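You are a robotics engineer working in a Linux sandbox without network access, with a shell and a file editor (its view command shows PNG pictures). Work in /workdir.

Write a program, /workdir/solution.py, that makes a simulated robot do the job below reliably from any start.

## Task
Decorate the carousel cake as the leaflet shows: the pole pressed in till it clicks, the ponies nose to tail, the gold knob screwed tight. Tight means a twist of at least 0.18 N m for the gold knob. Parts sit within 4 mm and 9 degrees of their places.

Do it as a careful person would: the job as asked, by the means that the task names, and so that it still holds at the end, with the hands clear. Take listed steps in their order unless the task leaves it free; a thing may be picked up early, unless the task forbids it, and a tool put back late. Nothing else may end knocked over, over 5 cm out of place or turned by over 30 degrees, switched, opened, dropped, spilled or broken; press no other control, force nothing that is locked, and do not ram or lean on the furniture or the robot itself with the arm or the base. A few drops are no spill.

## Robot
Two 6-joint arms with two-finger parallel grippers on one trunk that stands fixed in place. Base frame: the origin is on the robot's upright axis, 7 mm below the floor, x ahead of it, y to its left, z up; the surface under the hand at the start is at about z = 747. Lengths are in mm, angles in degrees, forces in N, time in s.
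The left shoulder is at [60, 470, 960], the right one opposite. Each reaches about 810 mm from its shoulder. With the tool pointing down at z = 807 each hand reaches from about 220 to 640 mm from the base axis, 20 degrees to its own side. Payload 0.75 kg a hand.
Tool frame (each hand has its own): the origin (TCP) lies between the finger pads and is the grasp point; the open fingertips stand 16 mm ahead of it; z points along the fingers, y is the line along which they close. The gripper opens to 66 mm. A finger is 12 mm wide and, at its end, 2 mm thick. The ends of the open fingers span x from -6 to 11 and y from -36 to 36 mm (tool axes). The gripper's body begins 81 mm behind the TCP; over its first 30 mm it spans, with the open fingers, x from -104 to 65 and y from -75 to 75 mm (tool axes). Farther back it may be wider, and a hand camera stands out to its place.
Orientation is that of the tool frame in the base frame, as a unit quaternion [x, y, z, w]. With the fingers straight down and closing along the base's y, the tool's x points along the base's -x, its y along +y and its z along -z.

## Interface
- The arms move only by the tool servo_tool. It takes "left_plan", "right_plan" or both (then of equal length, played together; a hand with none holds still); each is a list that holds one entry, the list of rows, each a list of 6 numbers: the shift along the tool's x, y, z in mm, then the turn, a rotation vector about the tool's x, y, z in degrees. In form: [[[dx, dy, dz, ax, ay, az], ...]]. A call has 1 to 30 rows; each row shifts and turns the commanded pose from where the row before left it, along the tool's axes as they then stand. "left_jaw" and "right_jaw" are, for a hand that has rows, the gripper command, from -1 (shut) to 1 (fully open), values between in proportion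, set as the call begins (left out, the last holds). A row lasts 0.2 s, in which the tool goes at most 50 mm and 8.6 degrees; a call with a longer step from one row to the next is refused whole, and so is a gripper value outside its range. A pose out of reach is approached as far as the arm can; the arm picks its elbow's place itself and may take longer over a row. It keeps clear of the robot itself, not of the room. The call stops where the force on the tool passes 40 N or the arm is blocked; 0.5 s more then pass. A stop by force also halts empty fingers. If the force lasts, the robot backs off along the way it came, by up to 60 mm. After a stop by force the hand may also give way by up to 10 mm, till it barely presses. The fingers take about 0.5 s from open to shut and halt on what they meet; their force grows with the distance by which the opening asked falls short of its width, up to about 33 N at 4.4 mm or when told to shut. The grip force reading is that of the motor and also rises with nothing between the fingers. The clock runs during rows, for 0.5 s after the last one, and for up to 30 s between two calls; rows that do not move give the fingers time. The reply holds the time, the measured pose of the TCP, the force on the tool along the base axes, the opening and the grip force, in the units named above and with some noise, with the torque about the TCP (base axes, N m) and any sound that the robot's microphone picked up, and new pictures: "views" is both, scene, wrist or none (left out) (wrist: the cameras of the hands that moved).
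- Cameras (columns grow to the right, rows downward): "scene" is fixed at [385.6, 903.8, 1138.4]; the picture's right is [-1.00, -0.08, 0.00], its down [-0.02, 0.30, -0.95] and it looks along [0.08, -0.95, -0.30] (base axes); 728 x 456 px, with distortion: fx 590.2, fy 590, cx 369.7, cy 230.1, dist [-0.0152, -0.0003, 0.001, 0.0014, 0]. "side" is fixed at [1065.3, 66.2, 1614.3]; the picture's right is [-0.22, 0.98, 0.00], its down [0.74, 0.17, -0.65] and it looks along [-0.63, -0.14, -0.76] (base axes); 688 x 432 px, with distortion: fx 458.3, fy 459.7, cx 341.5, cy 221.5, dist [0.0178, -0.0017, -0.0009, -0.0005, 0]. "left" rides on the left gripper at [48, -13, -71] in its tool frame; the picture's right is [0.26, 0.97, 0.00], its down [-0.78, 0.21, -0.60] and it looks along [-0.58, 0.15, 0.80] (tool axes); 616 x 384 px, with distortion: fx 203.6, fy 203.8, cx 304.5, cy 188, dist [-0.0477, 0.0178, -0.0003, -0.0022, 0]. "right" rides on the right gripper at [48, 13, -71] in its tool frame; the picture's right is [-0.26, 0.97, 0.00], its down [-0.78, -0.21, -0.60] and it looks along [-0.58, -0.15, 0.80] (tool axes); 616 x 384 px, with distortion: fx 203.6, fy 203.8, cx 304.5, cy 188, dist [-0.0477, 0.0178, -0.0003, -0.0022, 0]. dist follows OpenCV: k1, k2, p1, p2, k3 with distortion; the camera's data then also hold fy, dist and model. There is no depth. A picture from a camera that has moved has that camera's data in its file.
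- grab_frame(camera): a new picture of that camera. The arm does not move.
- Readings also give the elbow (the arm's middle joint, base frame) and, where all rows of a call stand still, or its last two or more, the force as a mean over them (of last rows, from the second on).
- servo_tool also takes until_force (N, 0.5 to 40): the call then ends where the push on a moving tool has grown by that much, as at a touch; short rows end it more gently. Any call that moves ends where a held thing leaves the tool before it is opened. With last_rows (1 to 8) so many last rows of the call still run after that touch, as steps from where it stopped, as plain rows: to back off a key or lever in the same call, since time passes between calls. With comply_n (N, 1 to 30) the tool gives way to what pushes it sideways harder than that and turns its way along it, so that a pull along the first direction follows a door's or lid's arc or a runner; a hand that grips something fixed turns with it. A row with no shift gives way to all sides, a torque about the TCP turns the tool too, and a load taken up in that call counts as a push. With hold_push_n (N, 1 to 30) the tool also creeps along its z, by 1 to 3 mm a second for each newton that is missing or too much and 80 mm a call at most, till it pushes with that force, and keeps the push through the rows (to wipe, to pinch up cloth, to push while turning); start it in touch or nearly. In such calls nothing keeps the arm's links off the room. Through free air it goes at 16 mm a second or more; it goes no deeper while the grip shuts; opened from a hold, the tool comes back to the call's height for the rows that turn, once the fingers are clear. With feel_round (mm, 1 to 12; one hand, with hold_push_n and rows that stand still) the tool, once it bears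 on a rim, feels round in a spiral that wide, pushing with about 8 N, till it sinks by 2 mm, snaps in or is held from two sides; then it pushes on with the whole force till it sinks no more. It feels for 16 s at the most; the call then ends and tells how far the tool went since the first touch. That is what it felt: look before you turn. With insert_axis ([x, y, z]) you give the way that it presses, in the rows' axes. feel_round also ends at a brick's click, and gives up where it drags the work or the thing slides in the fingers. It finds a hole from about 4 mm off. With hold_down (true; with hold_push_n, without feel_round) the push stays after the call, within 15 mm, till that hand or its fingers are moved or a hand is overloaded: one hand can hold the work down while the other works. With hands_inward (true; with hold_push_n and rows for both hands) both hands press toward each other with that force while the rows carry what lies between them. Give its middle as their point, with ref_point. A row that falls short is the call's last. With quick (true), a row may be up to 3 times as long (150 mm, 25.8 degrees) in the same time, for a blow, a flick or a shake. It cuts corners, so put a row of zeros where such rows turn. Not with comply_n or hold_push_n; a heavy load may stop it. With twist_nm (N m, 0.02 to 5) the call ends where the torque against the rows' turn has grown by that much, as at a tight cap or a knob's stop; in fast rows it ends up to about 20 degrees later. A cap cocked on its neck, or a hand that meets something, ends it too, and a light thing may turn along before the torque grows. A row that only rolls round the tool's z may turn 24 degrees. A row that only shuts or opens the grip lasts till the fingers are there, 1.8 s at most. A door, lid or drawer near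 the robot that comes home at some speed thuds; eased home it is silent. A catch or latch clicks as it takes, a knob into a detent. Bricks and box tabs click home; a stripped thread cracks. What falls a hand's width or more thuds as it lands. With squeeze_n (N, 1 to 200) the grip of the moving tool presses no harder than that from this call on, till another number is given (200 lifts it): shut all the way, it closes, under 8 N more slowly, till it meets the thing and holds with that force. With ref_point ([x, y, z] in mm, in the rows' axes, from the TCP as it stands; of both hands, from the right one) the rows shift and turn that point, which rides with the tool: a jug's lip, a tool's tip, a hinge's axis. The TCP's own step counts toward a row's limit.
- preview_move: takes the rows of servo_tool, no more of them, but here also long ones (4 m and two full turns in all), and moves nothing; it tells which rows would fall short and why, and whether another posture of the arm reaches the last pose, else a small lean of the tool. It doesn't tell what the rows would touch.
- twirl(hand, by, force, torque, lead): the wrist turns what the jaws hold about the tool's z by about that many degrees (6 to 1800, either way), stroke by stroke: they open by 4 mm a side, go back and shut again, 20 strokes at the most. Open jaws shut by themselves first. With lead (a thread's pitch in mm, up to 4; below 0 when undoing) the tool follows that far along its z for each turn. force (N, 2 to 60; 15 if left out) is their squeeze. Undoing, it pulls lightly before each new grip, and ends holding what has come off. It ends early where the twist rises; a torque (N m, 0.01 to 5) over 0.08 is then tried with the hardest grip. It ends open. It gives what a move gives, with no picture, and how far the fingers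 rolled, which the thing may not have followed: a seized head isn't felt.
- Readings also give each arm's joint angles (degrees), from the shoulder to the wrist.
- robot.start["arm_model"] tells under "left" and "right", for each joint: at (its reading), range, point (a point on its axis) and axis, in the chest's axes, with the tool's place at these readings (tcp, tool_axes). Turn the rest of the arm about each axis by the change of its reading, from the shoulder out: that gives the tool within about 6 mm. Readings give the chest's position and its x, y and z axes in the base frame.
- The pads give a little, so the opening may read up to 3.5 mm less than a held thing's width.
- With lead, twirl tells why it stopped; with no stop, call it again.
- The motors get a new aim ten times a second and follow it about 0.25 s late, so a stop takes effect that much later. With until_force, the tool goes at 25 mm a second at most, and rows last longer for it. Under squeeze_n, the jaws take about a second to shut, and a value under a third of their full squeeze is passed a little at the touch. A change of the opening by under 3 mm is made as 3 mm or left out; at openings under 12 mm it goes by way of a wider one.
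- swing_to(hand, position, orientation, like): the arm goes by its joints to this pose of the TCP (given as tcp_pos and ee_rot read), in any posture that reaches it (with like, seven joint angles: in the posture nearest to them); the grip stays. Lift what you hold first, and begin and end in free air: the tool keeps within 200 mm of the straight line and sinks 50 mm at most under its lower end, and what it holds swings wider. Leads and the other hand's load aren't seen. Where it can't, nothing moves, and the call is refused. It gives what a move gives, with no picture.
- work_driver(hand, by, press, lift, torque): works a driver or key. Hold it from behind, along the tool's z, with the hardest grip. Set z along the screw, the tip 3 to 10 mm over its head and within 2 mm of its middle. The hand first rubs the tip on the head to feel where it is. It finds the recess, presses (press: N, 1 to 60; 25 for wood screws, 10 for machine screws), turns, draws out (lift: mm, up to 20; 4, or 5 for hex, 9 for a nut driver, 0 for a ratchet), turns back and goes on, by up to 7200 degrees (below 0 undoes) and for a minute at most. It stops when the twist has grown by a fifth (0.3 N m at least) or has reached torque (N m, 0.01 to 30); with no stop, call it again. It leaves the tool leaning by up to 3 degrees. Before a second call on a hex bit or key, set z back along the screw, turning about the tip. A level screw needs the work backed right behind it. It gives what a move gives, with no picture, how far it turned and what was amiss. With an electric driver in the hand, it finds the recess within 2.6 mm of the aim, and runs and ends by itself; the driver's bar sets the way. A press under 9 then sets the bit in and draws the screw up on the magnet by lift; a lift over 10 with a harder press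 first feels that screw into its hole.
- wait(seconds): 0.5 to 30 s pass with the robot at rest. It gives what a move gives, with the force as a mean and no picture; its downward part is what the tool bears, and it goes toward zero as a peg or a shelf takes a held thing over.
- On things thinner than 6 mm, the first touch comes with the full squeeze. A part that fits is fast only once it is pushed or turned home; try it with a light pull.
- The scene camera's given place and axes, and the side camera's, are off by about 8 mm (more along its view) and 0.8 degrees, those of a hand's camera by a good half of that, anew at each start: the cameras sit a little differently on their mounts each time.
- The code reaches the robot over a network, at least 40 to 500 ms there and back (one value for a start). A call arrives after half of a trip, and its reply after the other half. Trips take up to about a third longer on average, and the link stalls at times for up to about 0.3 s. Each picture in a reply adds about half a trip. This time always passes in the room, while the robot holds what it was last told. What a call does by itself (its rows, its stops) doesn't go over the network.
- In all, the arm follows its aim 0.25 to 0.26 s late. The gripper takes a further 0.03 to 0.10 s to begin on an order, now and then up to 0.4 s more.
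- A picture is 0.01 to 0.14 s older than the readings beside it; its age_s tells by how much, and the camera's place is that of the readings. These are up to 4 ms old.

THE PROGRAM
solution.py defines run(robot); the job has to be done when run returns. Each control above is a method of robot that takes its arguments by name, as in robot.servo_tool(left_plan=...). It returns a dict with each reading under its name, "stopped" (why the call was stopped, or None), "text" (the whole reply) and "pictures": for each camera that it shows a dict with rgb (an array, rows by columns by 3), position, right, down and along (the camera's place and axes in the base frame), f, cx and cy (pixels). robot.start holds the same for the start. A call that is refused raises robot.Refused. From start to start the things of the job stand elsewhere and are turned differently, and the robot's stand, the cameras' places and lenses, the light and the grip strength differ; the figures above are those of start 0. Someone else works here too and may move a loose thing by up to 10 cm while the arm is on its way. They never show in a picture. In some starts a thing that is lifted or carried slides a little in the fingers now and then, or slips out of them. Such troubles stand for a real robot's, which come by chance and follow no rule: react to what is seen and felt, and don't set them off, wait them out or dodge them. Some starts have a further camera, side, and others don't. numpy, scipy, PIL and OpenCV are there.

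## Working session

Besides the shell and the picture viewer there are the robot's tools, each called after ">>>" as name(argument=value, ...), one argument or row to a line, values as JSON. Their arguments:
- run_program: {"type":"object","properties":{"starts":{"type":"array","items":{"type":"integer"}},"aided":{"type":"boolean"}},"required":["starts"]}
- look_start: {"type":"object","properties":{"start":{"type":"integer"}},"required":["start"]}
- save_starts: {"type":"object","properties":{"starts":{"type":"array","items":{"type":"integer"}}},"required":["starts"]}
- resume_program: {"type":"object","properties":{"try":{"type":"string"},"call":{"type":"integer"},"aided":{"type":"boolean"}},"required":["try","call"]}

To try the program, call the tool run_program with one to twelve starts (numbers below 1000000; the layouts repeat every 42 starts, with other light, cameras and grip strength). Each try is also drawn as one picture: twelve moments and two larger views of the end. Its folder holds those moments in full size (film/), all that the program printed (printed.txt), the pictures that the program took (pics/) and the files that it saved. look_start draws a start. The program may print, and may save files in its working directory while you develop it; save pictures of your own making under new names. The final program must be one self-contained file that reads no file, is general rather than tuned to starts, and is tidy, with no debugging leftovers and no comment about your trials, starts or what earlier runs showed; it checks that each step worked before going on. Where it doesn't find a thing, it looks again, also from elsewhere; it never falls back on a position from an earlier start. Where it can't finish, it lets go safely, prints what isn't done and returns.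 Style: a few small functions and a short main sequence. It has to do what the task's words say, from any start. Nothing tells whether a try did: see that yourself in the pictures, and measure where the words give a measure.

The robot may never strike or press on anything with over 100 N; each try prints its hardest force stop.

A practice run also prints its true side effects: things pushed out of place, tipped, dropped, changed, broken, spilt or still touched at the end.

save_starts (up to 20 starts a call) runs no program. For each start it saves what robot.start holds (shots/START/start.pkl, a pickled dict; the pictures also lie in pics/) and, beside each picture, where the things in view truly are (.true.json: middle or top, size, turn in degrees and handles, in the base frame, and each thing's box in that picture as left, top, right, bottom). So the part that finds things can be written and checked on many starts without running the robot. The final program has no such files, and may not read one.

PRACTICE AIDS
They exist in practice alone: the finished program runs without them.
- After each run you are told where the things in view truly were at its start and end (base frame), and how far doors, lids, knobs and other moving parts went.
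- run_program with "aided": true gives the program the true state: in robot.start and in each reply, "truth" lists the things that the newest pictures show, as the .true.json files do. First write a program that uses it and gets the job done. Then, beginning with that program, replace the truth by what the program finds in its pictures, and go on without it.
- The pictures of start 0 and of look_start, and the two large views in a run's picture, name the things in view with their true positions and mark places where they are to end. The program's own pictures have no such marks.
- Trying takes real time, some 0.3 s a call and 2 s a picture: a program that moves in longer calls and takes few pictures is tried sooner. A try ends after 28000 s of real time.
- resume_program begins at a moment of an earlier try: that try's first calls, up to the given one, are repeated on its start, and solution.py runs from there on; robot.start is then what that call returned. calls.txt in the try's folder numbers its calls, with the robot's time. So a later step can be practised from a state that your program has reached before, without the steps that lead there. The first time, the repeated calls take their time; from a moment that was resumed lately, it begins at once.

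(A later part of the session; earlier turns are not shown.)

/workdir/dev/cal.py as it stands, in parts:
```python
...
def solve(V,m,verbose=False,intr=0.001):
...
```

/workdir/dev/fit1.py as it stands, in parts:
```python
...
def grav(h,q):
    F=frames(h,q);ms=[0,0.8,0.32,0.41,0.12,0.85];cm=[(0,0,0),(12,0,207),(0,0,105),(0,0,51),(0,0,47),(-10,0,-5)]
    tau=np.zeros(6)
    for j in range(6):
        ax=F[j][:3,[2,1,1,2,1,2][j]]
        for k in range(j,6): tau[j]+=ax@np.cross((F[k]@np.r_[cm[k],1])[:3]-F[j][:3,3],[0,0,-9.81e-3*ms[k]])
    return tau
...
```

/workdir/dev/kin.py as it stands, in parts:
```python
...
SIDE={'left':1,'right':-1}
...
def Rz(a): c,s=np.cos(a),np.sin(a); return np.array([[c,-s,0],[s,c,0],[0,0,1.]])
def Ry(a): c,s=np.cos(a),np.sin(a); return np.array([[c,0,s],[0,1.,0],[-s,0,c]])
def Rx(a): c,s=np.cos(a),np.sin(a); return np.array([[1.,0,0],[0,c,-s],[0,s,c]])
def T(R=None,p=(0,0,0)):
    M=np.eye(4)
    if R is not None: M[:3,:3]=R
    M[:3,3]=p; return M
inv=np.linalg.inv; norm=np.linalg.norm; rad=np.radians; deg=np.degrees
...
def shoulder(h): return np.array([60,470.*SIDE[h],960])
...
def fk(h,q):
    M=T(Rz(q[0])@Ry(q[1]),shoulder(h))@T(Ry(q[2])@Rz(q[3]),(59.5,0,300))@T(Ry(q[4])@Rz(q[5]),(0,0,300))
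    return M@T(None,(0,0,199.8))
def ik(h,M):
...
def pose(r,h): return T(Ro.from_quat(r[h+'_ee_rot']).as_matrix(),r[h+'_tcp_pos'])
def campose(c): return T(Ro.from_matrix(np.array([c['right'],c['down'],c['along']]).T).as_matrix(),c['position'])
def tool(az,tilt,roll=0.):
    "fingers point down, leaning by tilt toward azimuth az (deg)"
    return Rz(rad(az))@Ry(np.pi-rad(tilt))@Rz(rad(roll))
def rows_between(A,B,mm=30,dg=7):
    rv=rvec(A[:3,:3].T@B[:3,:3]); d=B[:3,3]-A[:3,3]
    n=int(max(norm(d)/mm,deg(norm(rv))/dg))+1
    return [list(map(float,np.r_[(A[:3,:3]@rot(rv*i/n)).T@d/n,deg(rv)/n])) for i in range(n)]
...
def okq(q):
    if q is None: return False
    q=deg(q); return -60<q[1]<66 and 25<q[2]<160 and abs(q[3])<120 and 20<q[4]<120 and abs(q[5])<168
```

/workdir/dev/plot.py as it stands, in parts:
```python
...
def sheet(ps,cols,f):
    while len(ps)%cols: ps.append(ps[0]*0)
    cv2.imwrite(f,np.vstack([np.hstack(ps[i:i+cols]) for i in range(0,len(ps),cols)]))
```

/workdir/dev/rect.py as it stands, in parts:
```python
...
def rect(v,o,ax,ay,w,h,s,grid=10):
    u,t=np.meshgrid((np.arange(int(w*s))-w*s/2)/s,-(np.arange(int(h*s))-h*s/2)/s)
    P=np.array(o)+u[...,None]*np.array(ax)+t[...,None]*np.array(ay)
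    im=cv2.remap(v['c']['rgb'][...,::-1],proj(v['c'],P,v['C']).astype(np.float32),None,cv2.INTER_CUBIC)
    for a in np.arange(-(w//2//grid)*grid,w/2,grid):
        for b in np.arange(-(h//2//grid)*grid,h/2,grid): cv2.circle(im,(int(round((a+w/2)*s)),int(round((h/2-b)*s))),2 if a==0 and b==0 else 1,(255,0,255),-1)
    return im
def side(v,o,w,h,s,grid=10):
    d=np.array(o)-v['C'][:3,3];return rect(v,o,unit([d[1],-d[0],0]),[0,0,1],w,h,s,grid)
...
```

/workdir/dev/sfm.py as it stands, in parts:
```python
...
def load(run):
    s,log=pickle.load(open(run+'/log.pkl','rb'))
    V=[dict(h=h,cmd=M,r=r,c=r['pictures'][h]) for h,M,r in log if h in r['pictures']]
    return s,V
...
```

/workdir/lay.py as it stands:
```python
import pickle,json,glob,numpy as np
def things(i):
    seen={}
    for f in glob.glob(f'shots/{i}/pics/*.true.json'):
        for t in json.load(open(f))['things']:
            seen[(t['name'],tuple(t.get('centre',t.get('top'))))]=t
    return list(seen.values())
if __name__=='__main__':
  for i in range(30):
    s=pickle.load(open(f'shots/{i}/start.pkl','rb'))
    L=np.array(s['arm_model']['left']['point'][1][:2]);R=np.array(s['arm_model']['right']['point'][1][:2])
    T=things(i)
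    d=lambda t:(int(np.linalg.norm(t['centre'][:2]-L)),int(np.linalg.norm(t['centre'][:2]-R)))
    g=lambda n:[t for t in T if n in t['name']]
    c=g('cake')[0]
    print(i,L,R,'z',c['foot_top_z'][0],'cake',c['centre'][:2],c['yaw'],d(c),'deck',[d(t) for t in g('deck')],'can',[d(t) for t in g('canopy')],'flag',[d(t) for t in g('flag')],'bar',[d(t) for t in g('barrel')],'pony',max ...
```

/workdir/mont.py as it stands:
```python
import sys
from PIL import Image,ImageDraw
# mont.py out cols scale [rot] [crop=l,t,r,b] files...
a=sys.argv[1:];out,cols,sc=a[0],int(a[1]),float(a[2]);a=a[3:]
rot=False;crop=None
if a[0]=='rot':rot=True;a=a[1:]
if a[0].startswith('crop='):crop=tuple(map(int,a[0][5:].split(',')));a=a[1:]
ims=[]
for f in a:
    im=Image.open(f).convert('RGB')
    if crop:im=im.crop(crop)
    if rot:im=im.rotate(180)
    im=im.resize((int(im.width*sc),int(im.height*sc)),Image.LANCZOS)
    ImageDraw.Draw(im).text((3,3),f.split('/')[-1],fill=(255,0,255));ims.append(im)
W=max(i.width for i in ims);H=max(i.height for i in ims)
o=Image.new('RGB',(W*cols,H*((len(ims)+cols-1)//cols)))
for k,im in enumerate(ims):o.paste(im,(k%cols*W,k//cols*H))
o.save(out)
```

View /workdir/tmp/a.png

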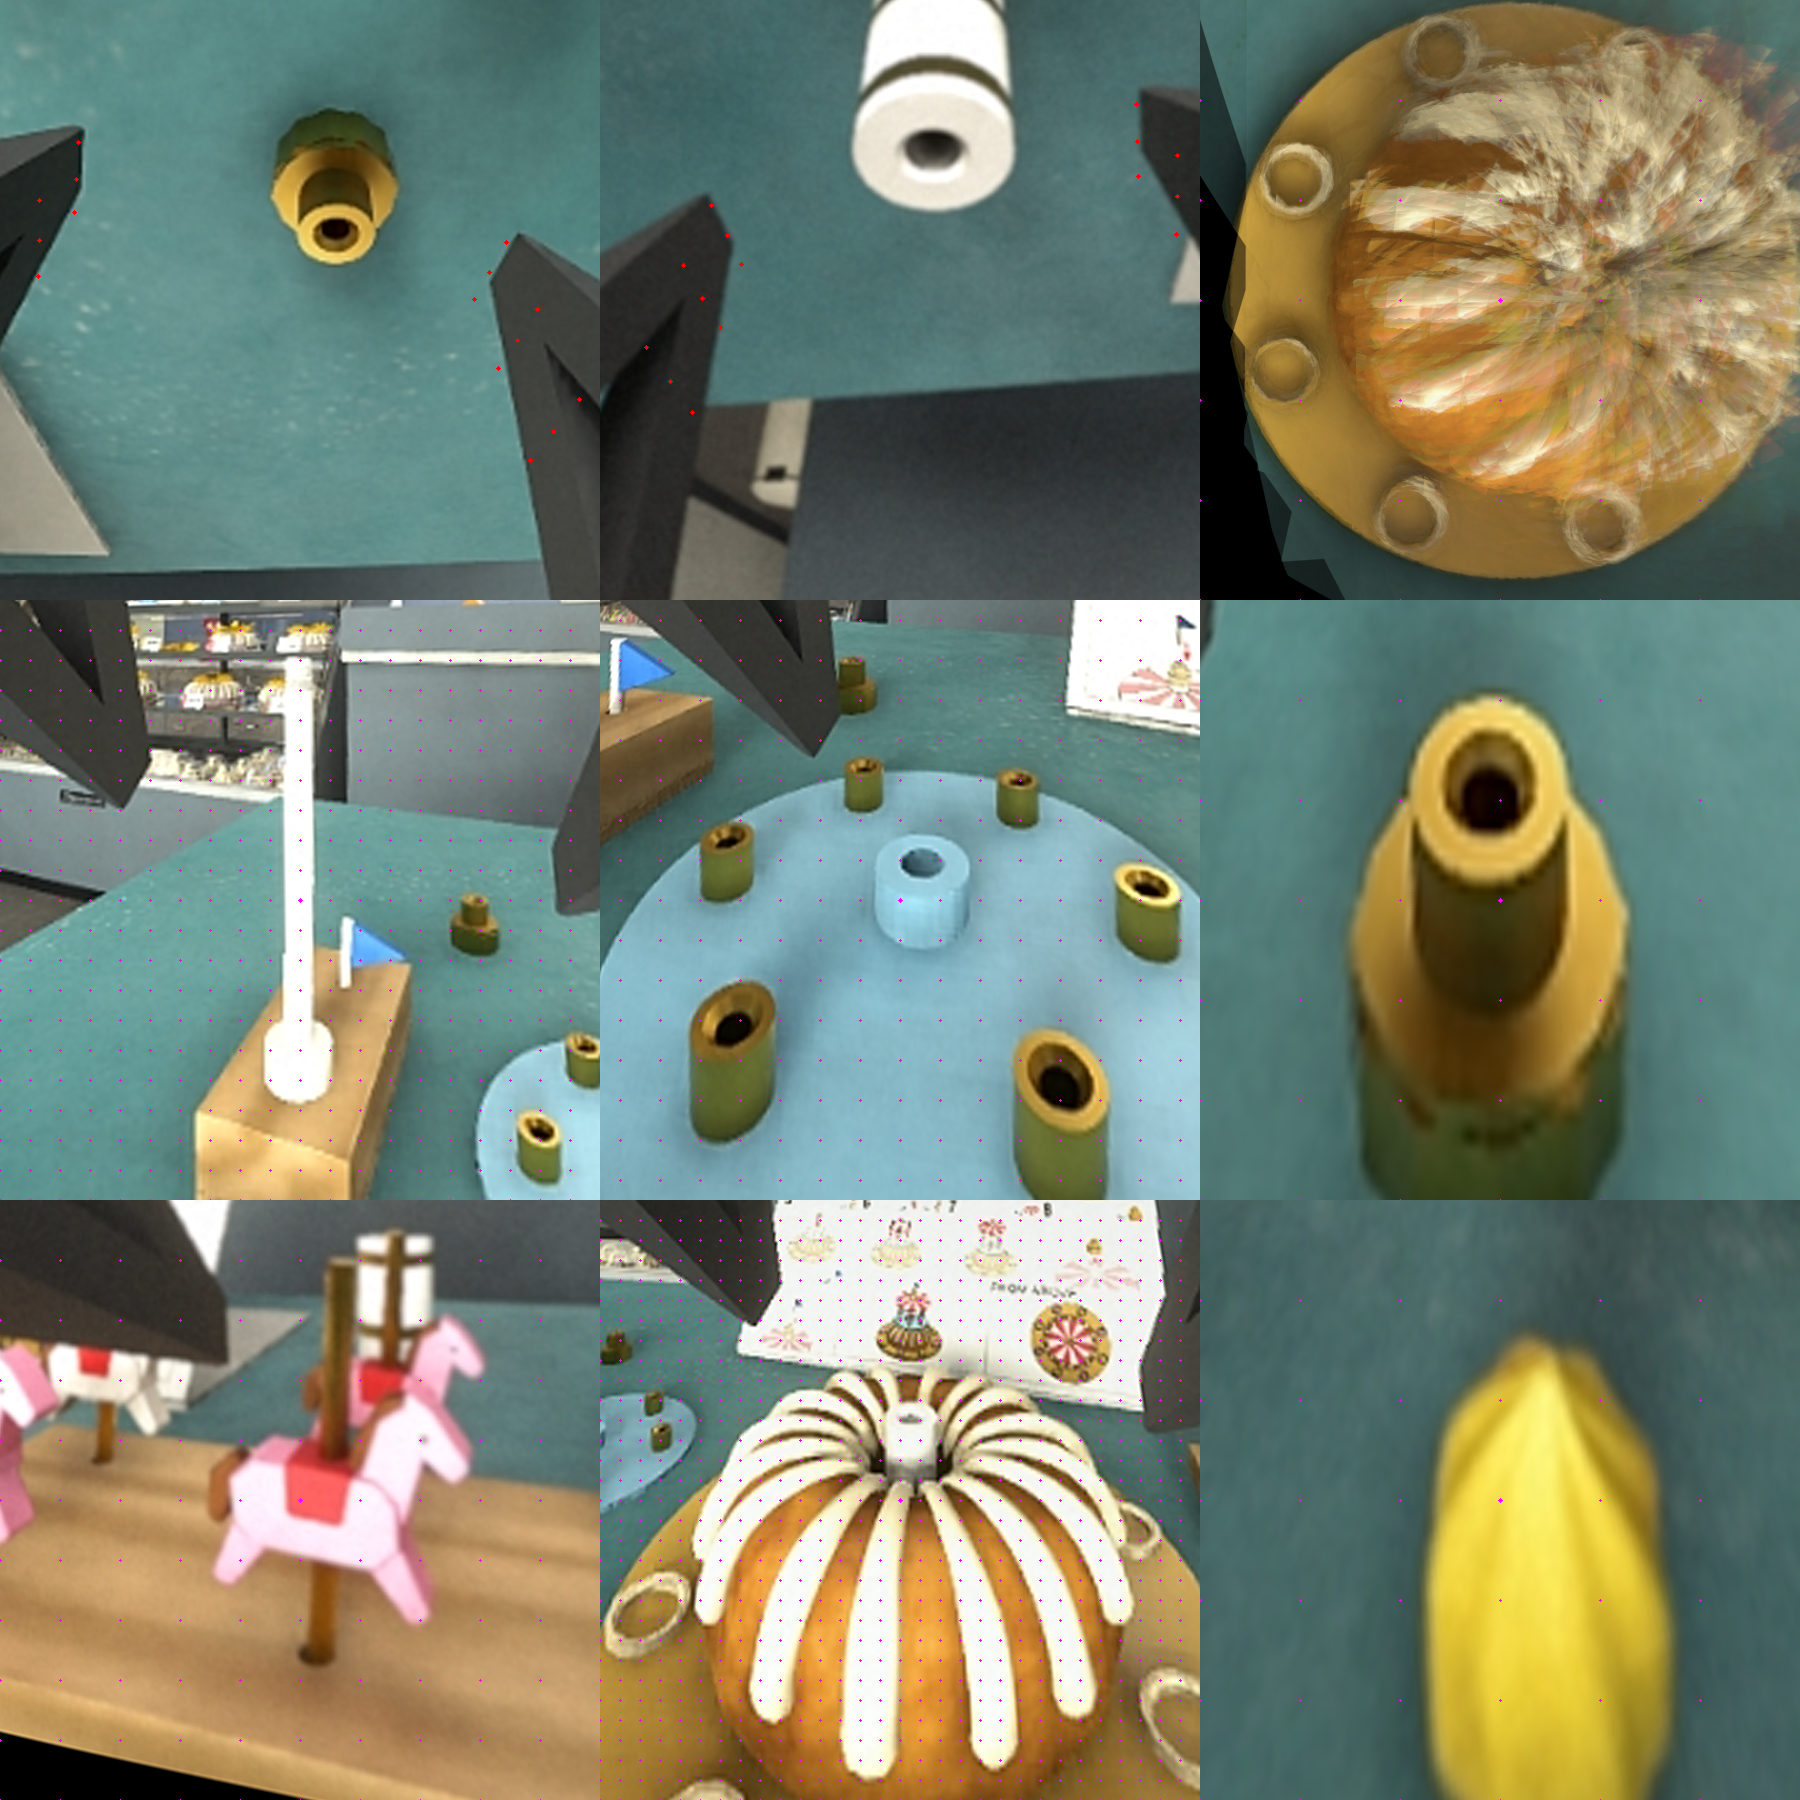

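```bash
cd /workdir; python3 mont.py tmp/a.png 5 0.6 crop=0,0,616,290 $(for i in $(seq 0 29); do if [ $((i%2)) = 0 ]; then echo shots/$i/pics/000_right.png; else echo shots/$i/pics/000_left.png; fi; done)
python3 -c "
from dev.rect import *
from dev.plot import sheet
from lay import things
ps=[]
for i in range(30):
    s=pickle.load(open(f'shots/{i}/start.pkl','rb'));c=[t for t in things(i) if 'cake' in t['name']][0]
    p=s['pictures']['side'];im=top(dict(c=p,C=campose(p)),(560,c['centre'][1],c['foot_top_z'][0]+5),1400,800,0.265,200);cv2.putText(im,str(i),(3,15),0,.5,(0,255,255));ps.append(im)
sheet(ps,5,'tmp/b.png')"
```

```text
(no output)
```

View /workdir/tmp/a.png

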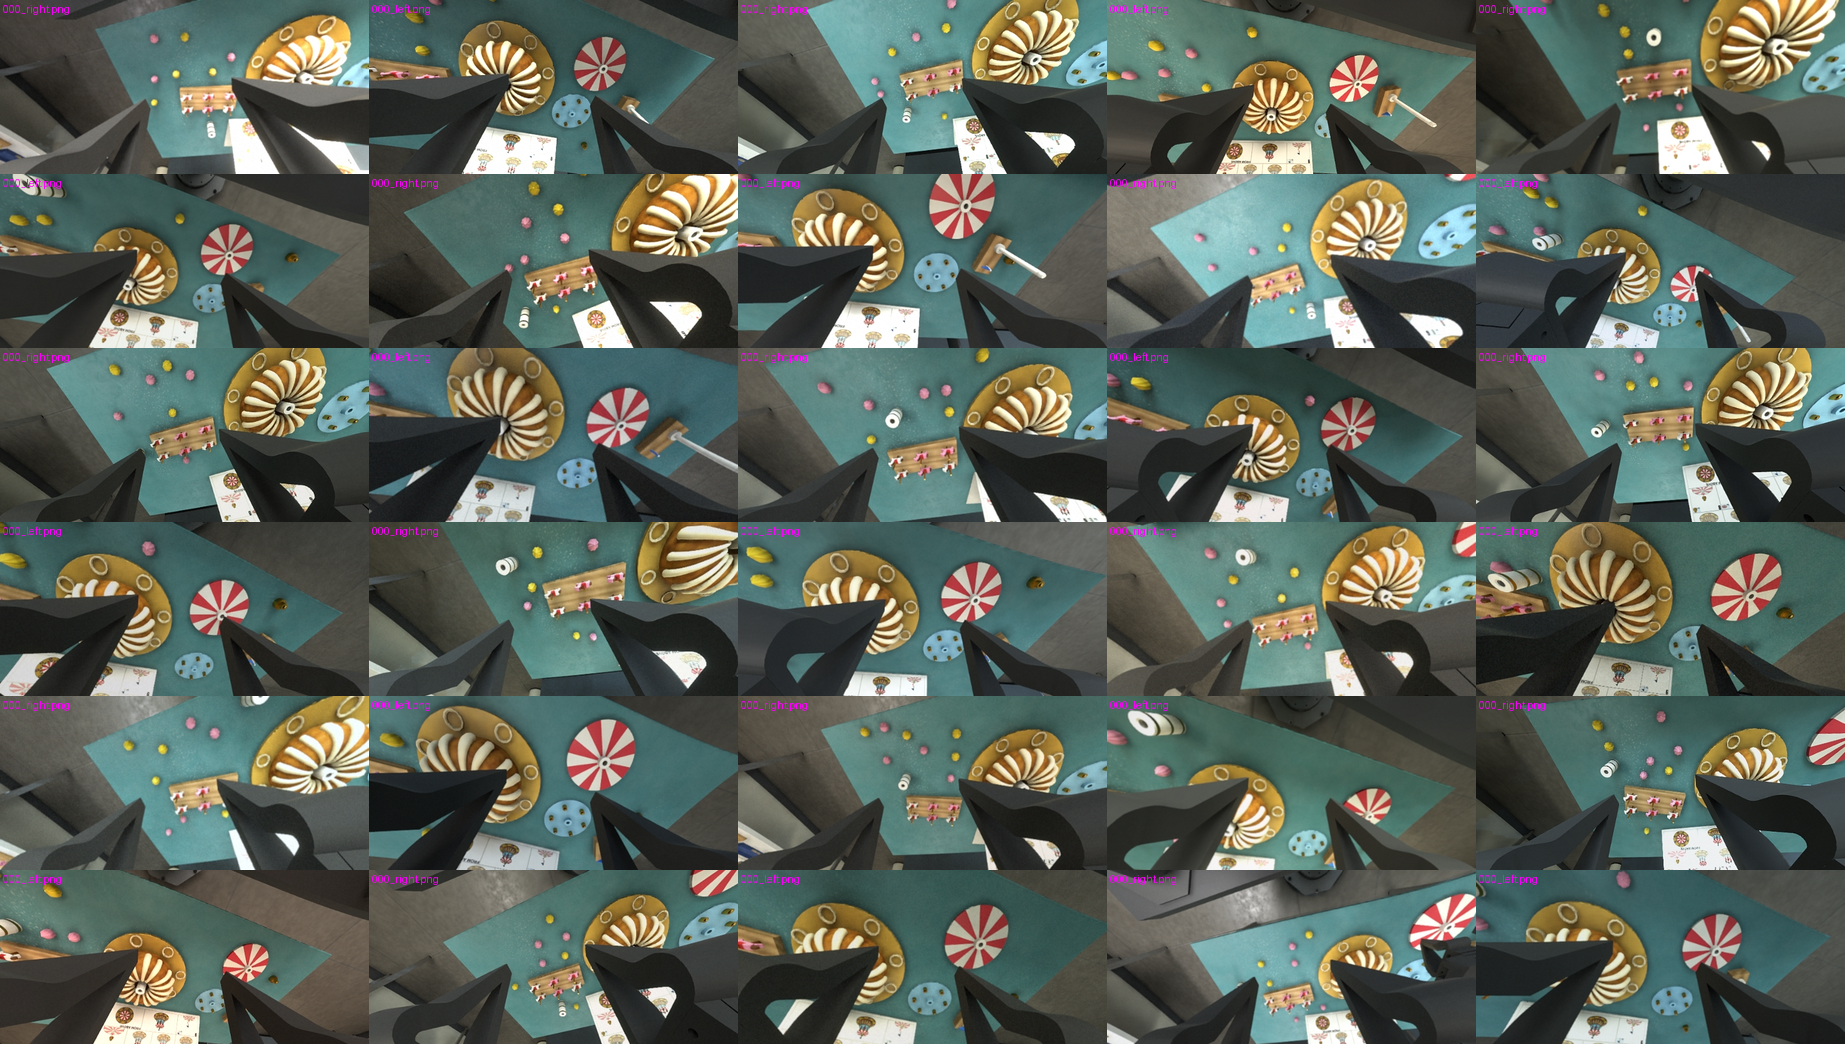

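View /workdir/tmp/b.png

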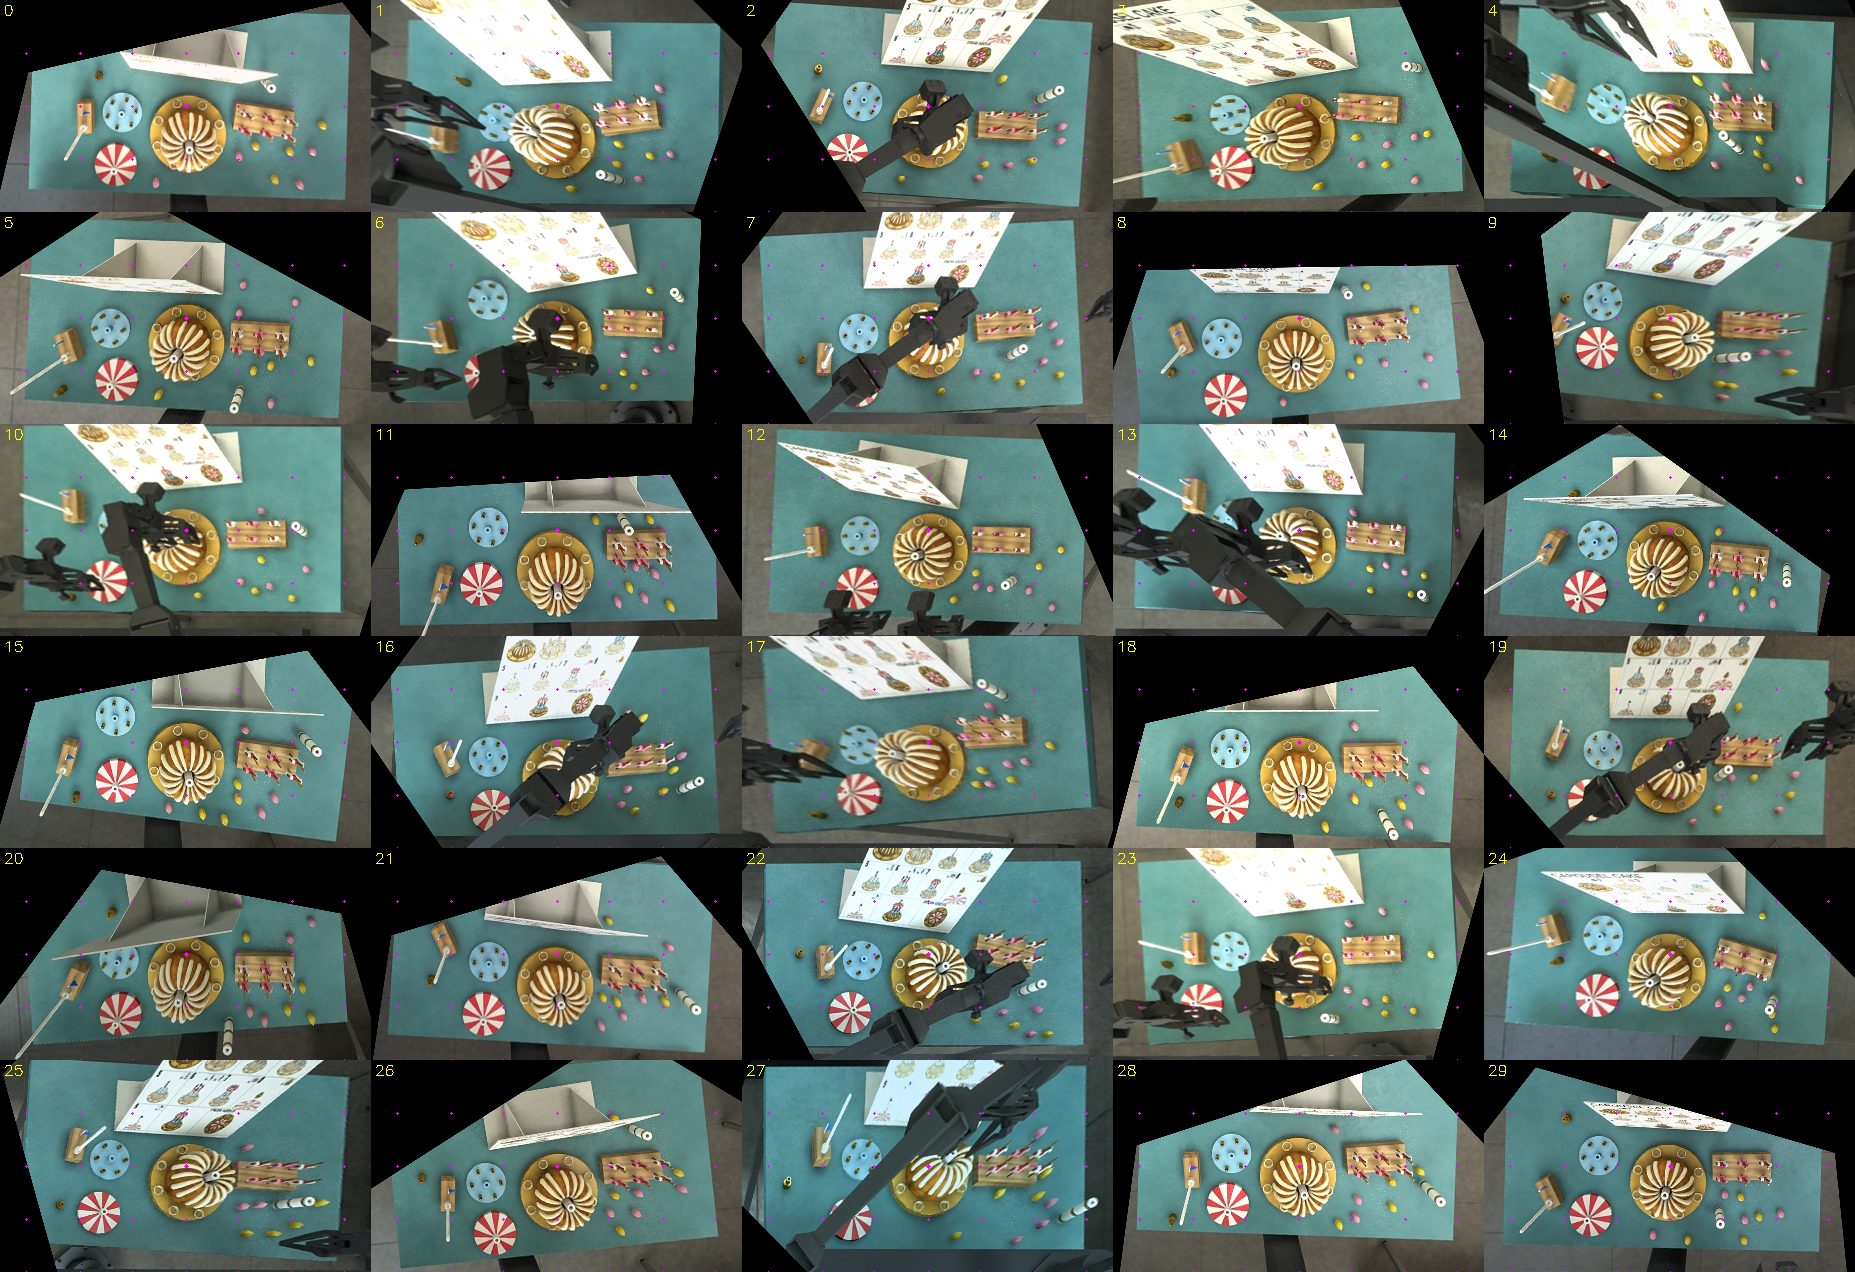

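```bash
cd /workdir; cat > dev/cal2.py <<'EOF'
from dev.cal import *
from dev.fit1 import grav
V,m,x0=pickle.load(open('runs/006_start0/cal.pkl','rb'))
for i,v in enumerate(V): v['tau']=grav(v['h'],v['q']);v['e']=deg(ik(v['h'],v['cmd'])-v['q']);v['mv']=np.sign(v['q']-V[i-1]['q'])
I,J=m[:,:2].T.astype(int)
def cam2(x,v):
    y=x[:41] if v['h']=='left' else x[41:]; q=v['q']+rad(y[6:12]+y[12:18]*(v['tau']-[0,8.5,4.2,0,.2,0])+y[27:33]*v['mv']+y[33:39]*np.tanh(v['tau']/.03)*[0,0,0,1,1,0])
    M=T(None,shoulder(v['h']))@se3(y[18:24])@T(Rz(q[0])@Ry(q[1]))@T(Rx(rad(y[39]))@Ry(q[2])@Rz(q[3]),(59.5,y[26],300+y[24]))@T(Ry(q[4])@Rx(rad(y[40]))@Rz(q[5]),(0,0,300+y[25]))
    return M@T(None,(0,0,199.8))@v['X']@se3(y)
def res(x):
    C=np.array([cam2(x,v) for v in V])
    a=np.einsum('nij,nj->ni',C[I,:3,:3],m[:,2:5]);b=np.einsum('nij,nj->ni',C[J,:3,:3],m[:,5:]);t=C[I,:3,3]-C[J,:3,3]
    ta,tb=np.cross(t,a),np.cross(t,b)
    return 204*(ta*b).sum(1)/np.sqrt((ta*ta+tb*tb).sum(1))
x1=np.zeros(82);x1[:12]=x0[:12];x1[41:53]=x0[14:26]
k=abs(res(x1))<2;m=m[k];I=I[k];J=J[k]
for name,idx in [('base',{}),('sag',{(12,18):.3}),('sag+basepos',{(12,18):.3,(18,21):3}),('+baserot',{(12,18):.3,(18,21):3,(21,23):.5}),('len',{(12,18):.3,(24,27):2,(39,41):.5}),('mv',{(12,18):.3,(27,39):.3})]:
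    S=np.r_[SIG[:12],np.zeros(29)]
    for (a,b),s in idx.items(): S[a:b]=s
    S=np.r_[S,S];f=np.where(S>0)[0];x=x1.copy()
    for it in range(6):
        r=res(x);Jm=np.array([(res(x+1e-4*e)-r)/1e-4 for e in np.eye(82)[f]]).T;w=1/(1+(r/.6)**2)**2/.09/30
        x[f]-=np.linalg.solve(Jm.T@(Jm*w[:,None])+np.diag(S[f]**-2.),Jm.T@(w*r)+x[f]/S[f]**2)
    r=res(x);print(name,np.mean(r*r/(r*r+.36)).round(5));print(x[f].reshape(2,-1)[:,6:])
EOF
python3 -m dev.cal2 runs/006_start0
cat > dev/e4.py <<'EOF'
sys.path.insert(0,'/workdir')
def run(robot):
    from dev.cal import cam,se3
    V0,_,x=pickle.load(open('/workdir/runs/006_start0/cal.pkl','rb'))
    X={'left':V0[0]['X'],'right':V0[-1]['X']};Y={'left':x[:14],'right':x[14:28]}
    s=robot.start; cur={h:ik(h,pose(s,h)) for h in SIDE}; last=[s]; V=[]
    def dq(h,q): y=Y[h];a=np.sin(q[1]+q[2]);return rad(y[6:12]+[0,y[12]*(np.sin(q[1]+.2)+.6*a-1.2),y[13]*(a-1),0,0,0])
    def true(h): q=ik(h,pose(last[0],h)); return fk(h,q+dq(h,q))
    def goq(h,qs,**kw):
        rows=[]
        for q in qs: rows+=rows_between(fk(h,cur[h]),fk(h,q),45,8);cur[h]=q
        while rows:
            r=robot.servo_tool(**{h+'_plan':[rows[:30]]},**kw);rows=rows[30:];last[0]=r
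            if any('reach' in k for k in r) or r['stopped']: print('TROUBLE',r['text'])
    def go(h,M,lin=False):
        q=ik(h,M);q=q-dq(h,q)
        if not okq(q): print('bad q',deg(q))
        goq(h,[q] if lin else np.linspace(cur[h],q,int(deg(abs(q-cur[h]).max())/4)+2)[1:])
    def settle(h,M):
        for i in range(12):
            e=M[:3,3]-true(h)[:3,3]
            if norm(e*[1,1,.4])<.6: break
            goq(h,[ik(h,T(None,e*.9)@fk(h,cur[h]))])
        print('settled',i,e)
    def jaw(h,w,**kw):
        last[0]=r=robot.servo_tool(**{h+'_plan':[[[0]*6]*2],h+'_jaw':w/33-1},**kw);print('jaw',w,r[h+'_grip_width'],r[h+'_grip_force'],r['t'],[k for k in r if 'sound' in k or 'heard' in k])
    def snap(h):
        last[0]=robot.wait(seconds=.5)
        r=robot.grab_frame(camera=h);c=r['pictures'][h];v=dict(h=h,c=c,X=X[h],q=ik(h,campose(c)@inv(X[h])),tools={k:true(k) for k in SIDE},r=last[0]);v['C']=cam(x,v);V.append(v)
        if len(V)==1: print(r.keys())
    def look(h,at,az,el,dist,lift=18):
        d=lambda e:np.array([np.cos(rad(az))*np.cos(rad(e)),np.sin(rad(az))*np.cos(rad(e)),-np.sin(rad(e))])
        a=d(el-lift);rt=np.array([-np.sin(rad(az)),np.cos(rad(az)),0])
        go(h,T(np.array([rt,np.cross(a,rt),a]).T,np.array(at)-dist*d(el))@inv(X[h]))
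    L,R='left','right';z=748
    look(R,(380,40,990),90,15,220,15)
    for az in (0,-45,-90,-180):
        go(L,T(tool(az,0),(380,40,920)));snap(R)
    jaw(L,0);go(L,T(tool(0,0),(380,40,920)));snap(L);go(L,T(tool(-90,0),(380,40,920)));snap(R);jaw(L,40)
    def pick(h,p,az,tilt,up):
        M=T(tool(az,tilt),p);go(h,T(None,(0,0,up))@M);go(h,T(None,(0,0,30))@M,True);snap(h);go(h,M,True);settle(h,M);snap(h);jaw(h,0);go(h,T(None,(0,0,up))@M,True);return M
    def put(h,M,up):
        go(h,T(None,(0,0,up))@M);go(h,T(None,(0,0,34))@M,True);settle(h,T(None,(0,0,34))@M);go(h,M,True);jaw(h,40);go(h,T(None,(0,0,up))@M,True)
    look(R,(420,20,990),60,10,150,15)
    go(L,T(tool(-45,10),(380,200,1040)))
    for p,az,up,zs in [((499.5,383.5,z+165),-10,100,(1100,1000)),((683,340,z+26),-15,260,(1000,1060)),((545,255,z+22),-40,260,(1010,1070))]:
        M=pick(L,p,az,30,up)
        for zz in zs: go(L,T(tool(-45,30),(420,20+40*(p[0]==545),zz)));snap(R)
        snap(L);put(L,M,up)
    pickle.dump(V,open('views.pkl','wb'))
EOF
cat dev/kin.py dev/e4.py > solution.py
```

```text
left [ 48.89 -12.44 -70.47] [0.15 0.18 0.15]
right [ 47.66  12.67 -72.14] [0.16 0.18 0.23]
base 0.16216
[[-0.64  0.11 -0.53  0.08 -1.07  0.4 ]
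 [ 0.34  0.3  -0.56 -2.97  1.4  -0.81]]
sag 0.1589
[[-0.62  0.25 -0.64  0.07 -1.05  0.4   0.   -0.   -0.03 -0.02 -0.03  0.06]
 [ 0.34  0.48 -0.71 -2.95  1.38 -0.76  0.   -0.02 -0.07 -0.08 -0.05  0.03]]
sag+basepos 0.15877
[[-0.62  0.22 -0.65  0.07 -1.04  0.39  0.   -0.   -0.04 -0.05 -0.04  0.06 -0.13  0.29 -0.66]
 [ 0.38  0.52 -0.72 -2.95  1.37 -0.75  0.   -0.02 -0.07 -0.06 -0.04  0.03  0.13 -0.29  0.66]]
+baserot 0.15722
[[-0.58  0.   -0.63  0.07 -1.01  0.38  0.   -0.   -0.06 -0.13 -0.04  0.06 -0.12 -0.27  0.09  0.21 -0.02]
 [ 0.36  0.1  -0.65 -2.97  1.37 -0.77  0.   -0.02 -0.09 -0.19 -0.05  0.02  0.12  0.27 -0.09 -0.25  0.02]]
len 0.1581
[[-0.65  0.24 -0.64  0.1  -1.05  0.37  0.   -0.01 -0.04 -0.03 -0.03  0.03 -0.21 -0.35 -0.3   0.01  0.03]
 [ 0.35  0.48 -0.67 -2.99  1.36 -0.73  0.   -0.02 -0.07 -0.08 -0.05  0.02 -0.06 -0.55  0.46  0.01 -0.03]]
mv 0.15462
[[-0.63  0.23 -0.58  0.07 -1.08  0.37  0.   -0.   -0.04 -0.02 -0.04  0.04  0.01  0.01 -0.01 -0.   -0.01  0.01  0.    0.    0.    0.   -0.    0.  ]
 [ 0.35  0.44 -0.65 -2.95  1.62 -0.74  0.   -0.01 -0.08 -0.02  0.    0.04 -0.   -0.   -0.01  0.01 -0.01 -0.01  0.    0.    0.   -0.03 -0.27  0.  ]]
```

>>> run_program(
  starts=[0],
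)

```text
start 0: the program ran to its end; ended at 200 s after 143 calls; force stops 0; side effects: none; picture: runs/009_start0/film.png
truly, at the start (base frame, mm): carousel ring cake middle [463.0, 13.0, 792.0], turned -93.0 degrees; carousel deck middle [539.0, 260.0, 756.0], turned -80.0 degrees; carousel barrel middle [664.0, -274.0, 783.0], turned -166.0 degrees; white sugar pony middle [557.0, -197.0, 792.0], turned -98.0 degrees; pink sugar pony middle [490.0, -266.0, 792.0], turned -98.0 degrees; white sugar pony middle [534.0, -351.0, 792.0], turned -98.0 degrees; pink sugar pony middle [545.0, -274.0, 792.0], turned -98.0 degrees; white sugar pony middle [479.0, -343.0, 792.0], turned -98.0 degrees; pink sugar pony middle [502.0, -189.0, 792.0], turned -98.0 degrees; striped canopy middle [344.0, 285.0, 765.0], turned -89.0 degrees; blue flag middle [564.0, 381.0, 779.0], turned -89.0 degrees; pink meringue middle [281.0, 134.0, 762.0], turned 30.0 degrees; yellow meringue middle [293.0, -310.0, 762.0], turned 137.0 degrees; pink meringue middle [275.0, -403.0, 762.0], turned -35.0 degrees; yellow meringue middle [417.0, -240.0, 762.0], turned -134.0 degrees; pink meringue middle [381.0, -177.0, 762.0], turned -171.0 degrees
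truly, at the end (base frame, mm): carousel ring cake middle [463.0, 13.0, 792.0], turned -93.0 degrees; carousel deck middle [540.0, 260.0, 756.0], turned -78.0 degrees; carousel barrel middle [664.0, -274.0, 783.0], turned -166.0 degrees; white sugar pony middle [557.0, -197.0, 792.0], turned -98.0 degrees; pink sugar pony middle [490.0, -266.0, 792.0], turned -98.0 degrees; white sugar pony middle [534.0, -351.0, 792.0], turned -98.0 degrees; pink sugar pony middle [545.0, -274.0, 792.0], turned -98.0 degrees; white sugar pony middle [479.0, -343.0, 792.0], turned -98.0 degrees; pink sugar pony middle [502.0, -189.0, 792.0], turned -98.0 degrees; striped canopy middle [344.0, 285.0, 765.0], turned -89.0 degrees; blue flag middle [562.0, 382.0, 778.0], turned -89.0 degrees; pink meringue middle [281.0, 134.0, 762.0], turned 30.0 degrees; yellow meringue middle [293.0, -310.0, 762.0], turned 137.0 degrees; pink meringue middle [275.0, -403.0, 762.0], turned -35.0 degrees; yellow meringue middle [417.0, -240.0, 762.0], turned -134.0 degrees; pink meringue middle [381.0, -177.0, 762.0], turned -171.0 degrees
dict_keys(['stopped', 'text', 'taken', 'pictures'])
jaw 0 0.0 25.5 30.1 []
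jaw 40 40.0 0.1 50.9 []
bad q [ 49.55   8.49 105.62  49.86  10.57 -65.72]
settled 9 [-0.13  0.45 -0.86]
jaw 0 8.2 33.2 74.5 []
settled 10 [-0.28  0.12 -0.13]
jaw 40 40.3 0.0 103.0 []
settled 5 [-0.14 -0.03 -0.58]
jaw 0 25.4 33.4 121.0 []
settled 5 [ 0.44  0.01 -0.33]
jaw 40 40.3 0.1 144.6 []
bad q [-19.68  37.25  99.81 -34.09  18.64  49.63]
settled 11 [ 0.05 -0.57  0.08]
jaw 0 23.0 32.4 167.9 []
settled 11 [-1.48  0.82 -0.85]
bad q [-19.68  37.25  99.81 -34.09  18.64  49.63]
jaw 40 40.0 0.2 197.5 []
```

```bash
cd /workdir; python3 -c "
from dev.rect import *
from dev.plot import sheet
V=pickle.load(open('runs/009_start0/views.pkl','rb'));print([v['h'][0] for v in V])
ps=[]
def tl(v,ax,o,w,s,g):
    M=v['tools']['left'];return rect(v,(M@np.r_[o,1])[:3],M[:3,ax],-M[:3,2],w,w,s,g)
ps+=[tl(V[0],0,(0,0,-120),300,2,20),tl(V[2],1,(0,0,-120),300,2,20),tl(V[5],1,(0,0,-60),150,4,10)]
ps+=[side(V[8],V[8]['tools']['left'][:3,3]-[0,0,70],200,200,3),side(V[9],V[9]['tools']['left'][:3,3],60,60,10),side(V[14],V[14]['tools']['left'][:3,3]-[0,0,10],60,60,10)]
sheet(ps,3,'tmp/a.png')
sheet([V[i]['c']['rgb'][::-1,::-1,::-1] for i in (4,10,15,18,19,20)],3,'tmp/b.png')
"
```

```text
['r', 'r', 'r', 'r', 'l', 'r', 'l', 'l', 'r', 'r', 'l', 'l', 'l', 'r', 'r', 'l', 'l', 'l', 'r', 'r', 'l']
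```

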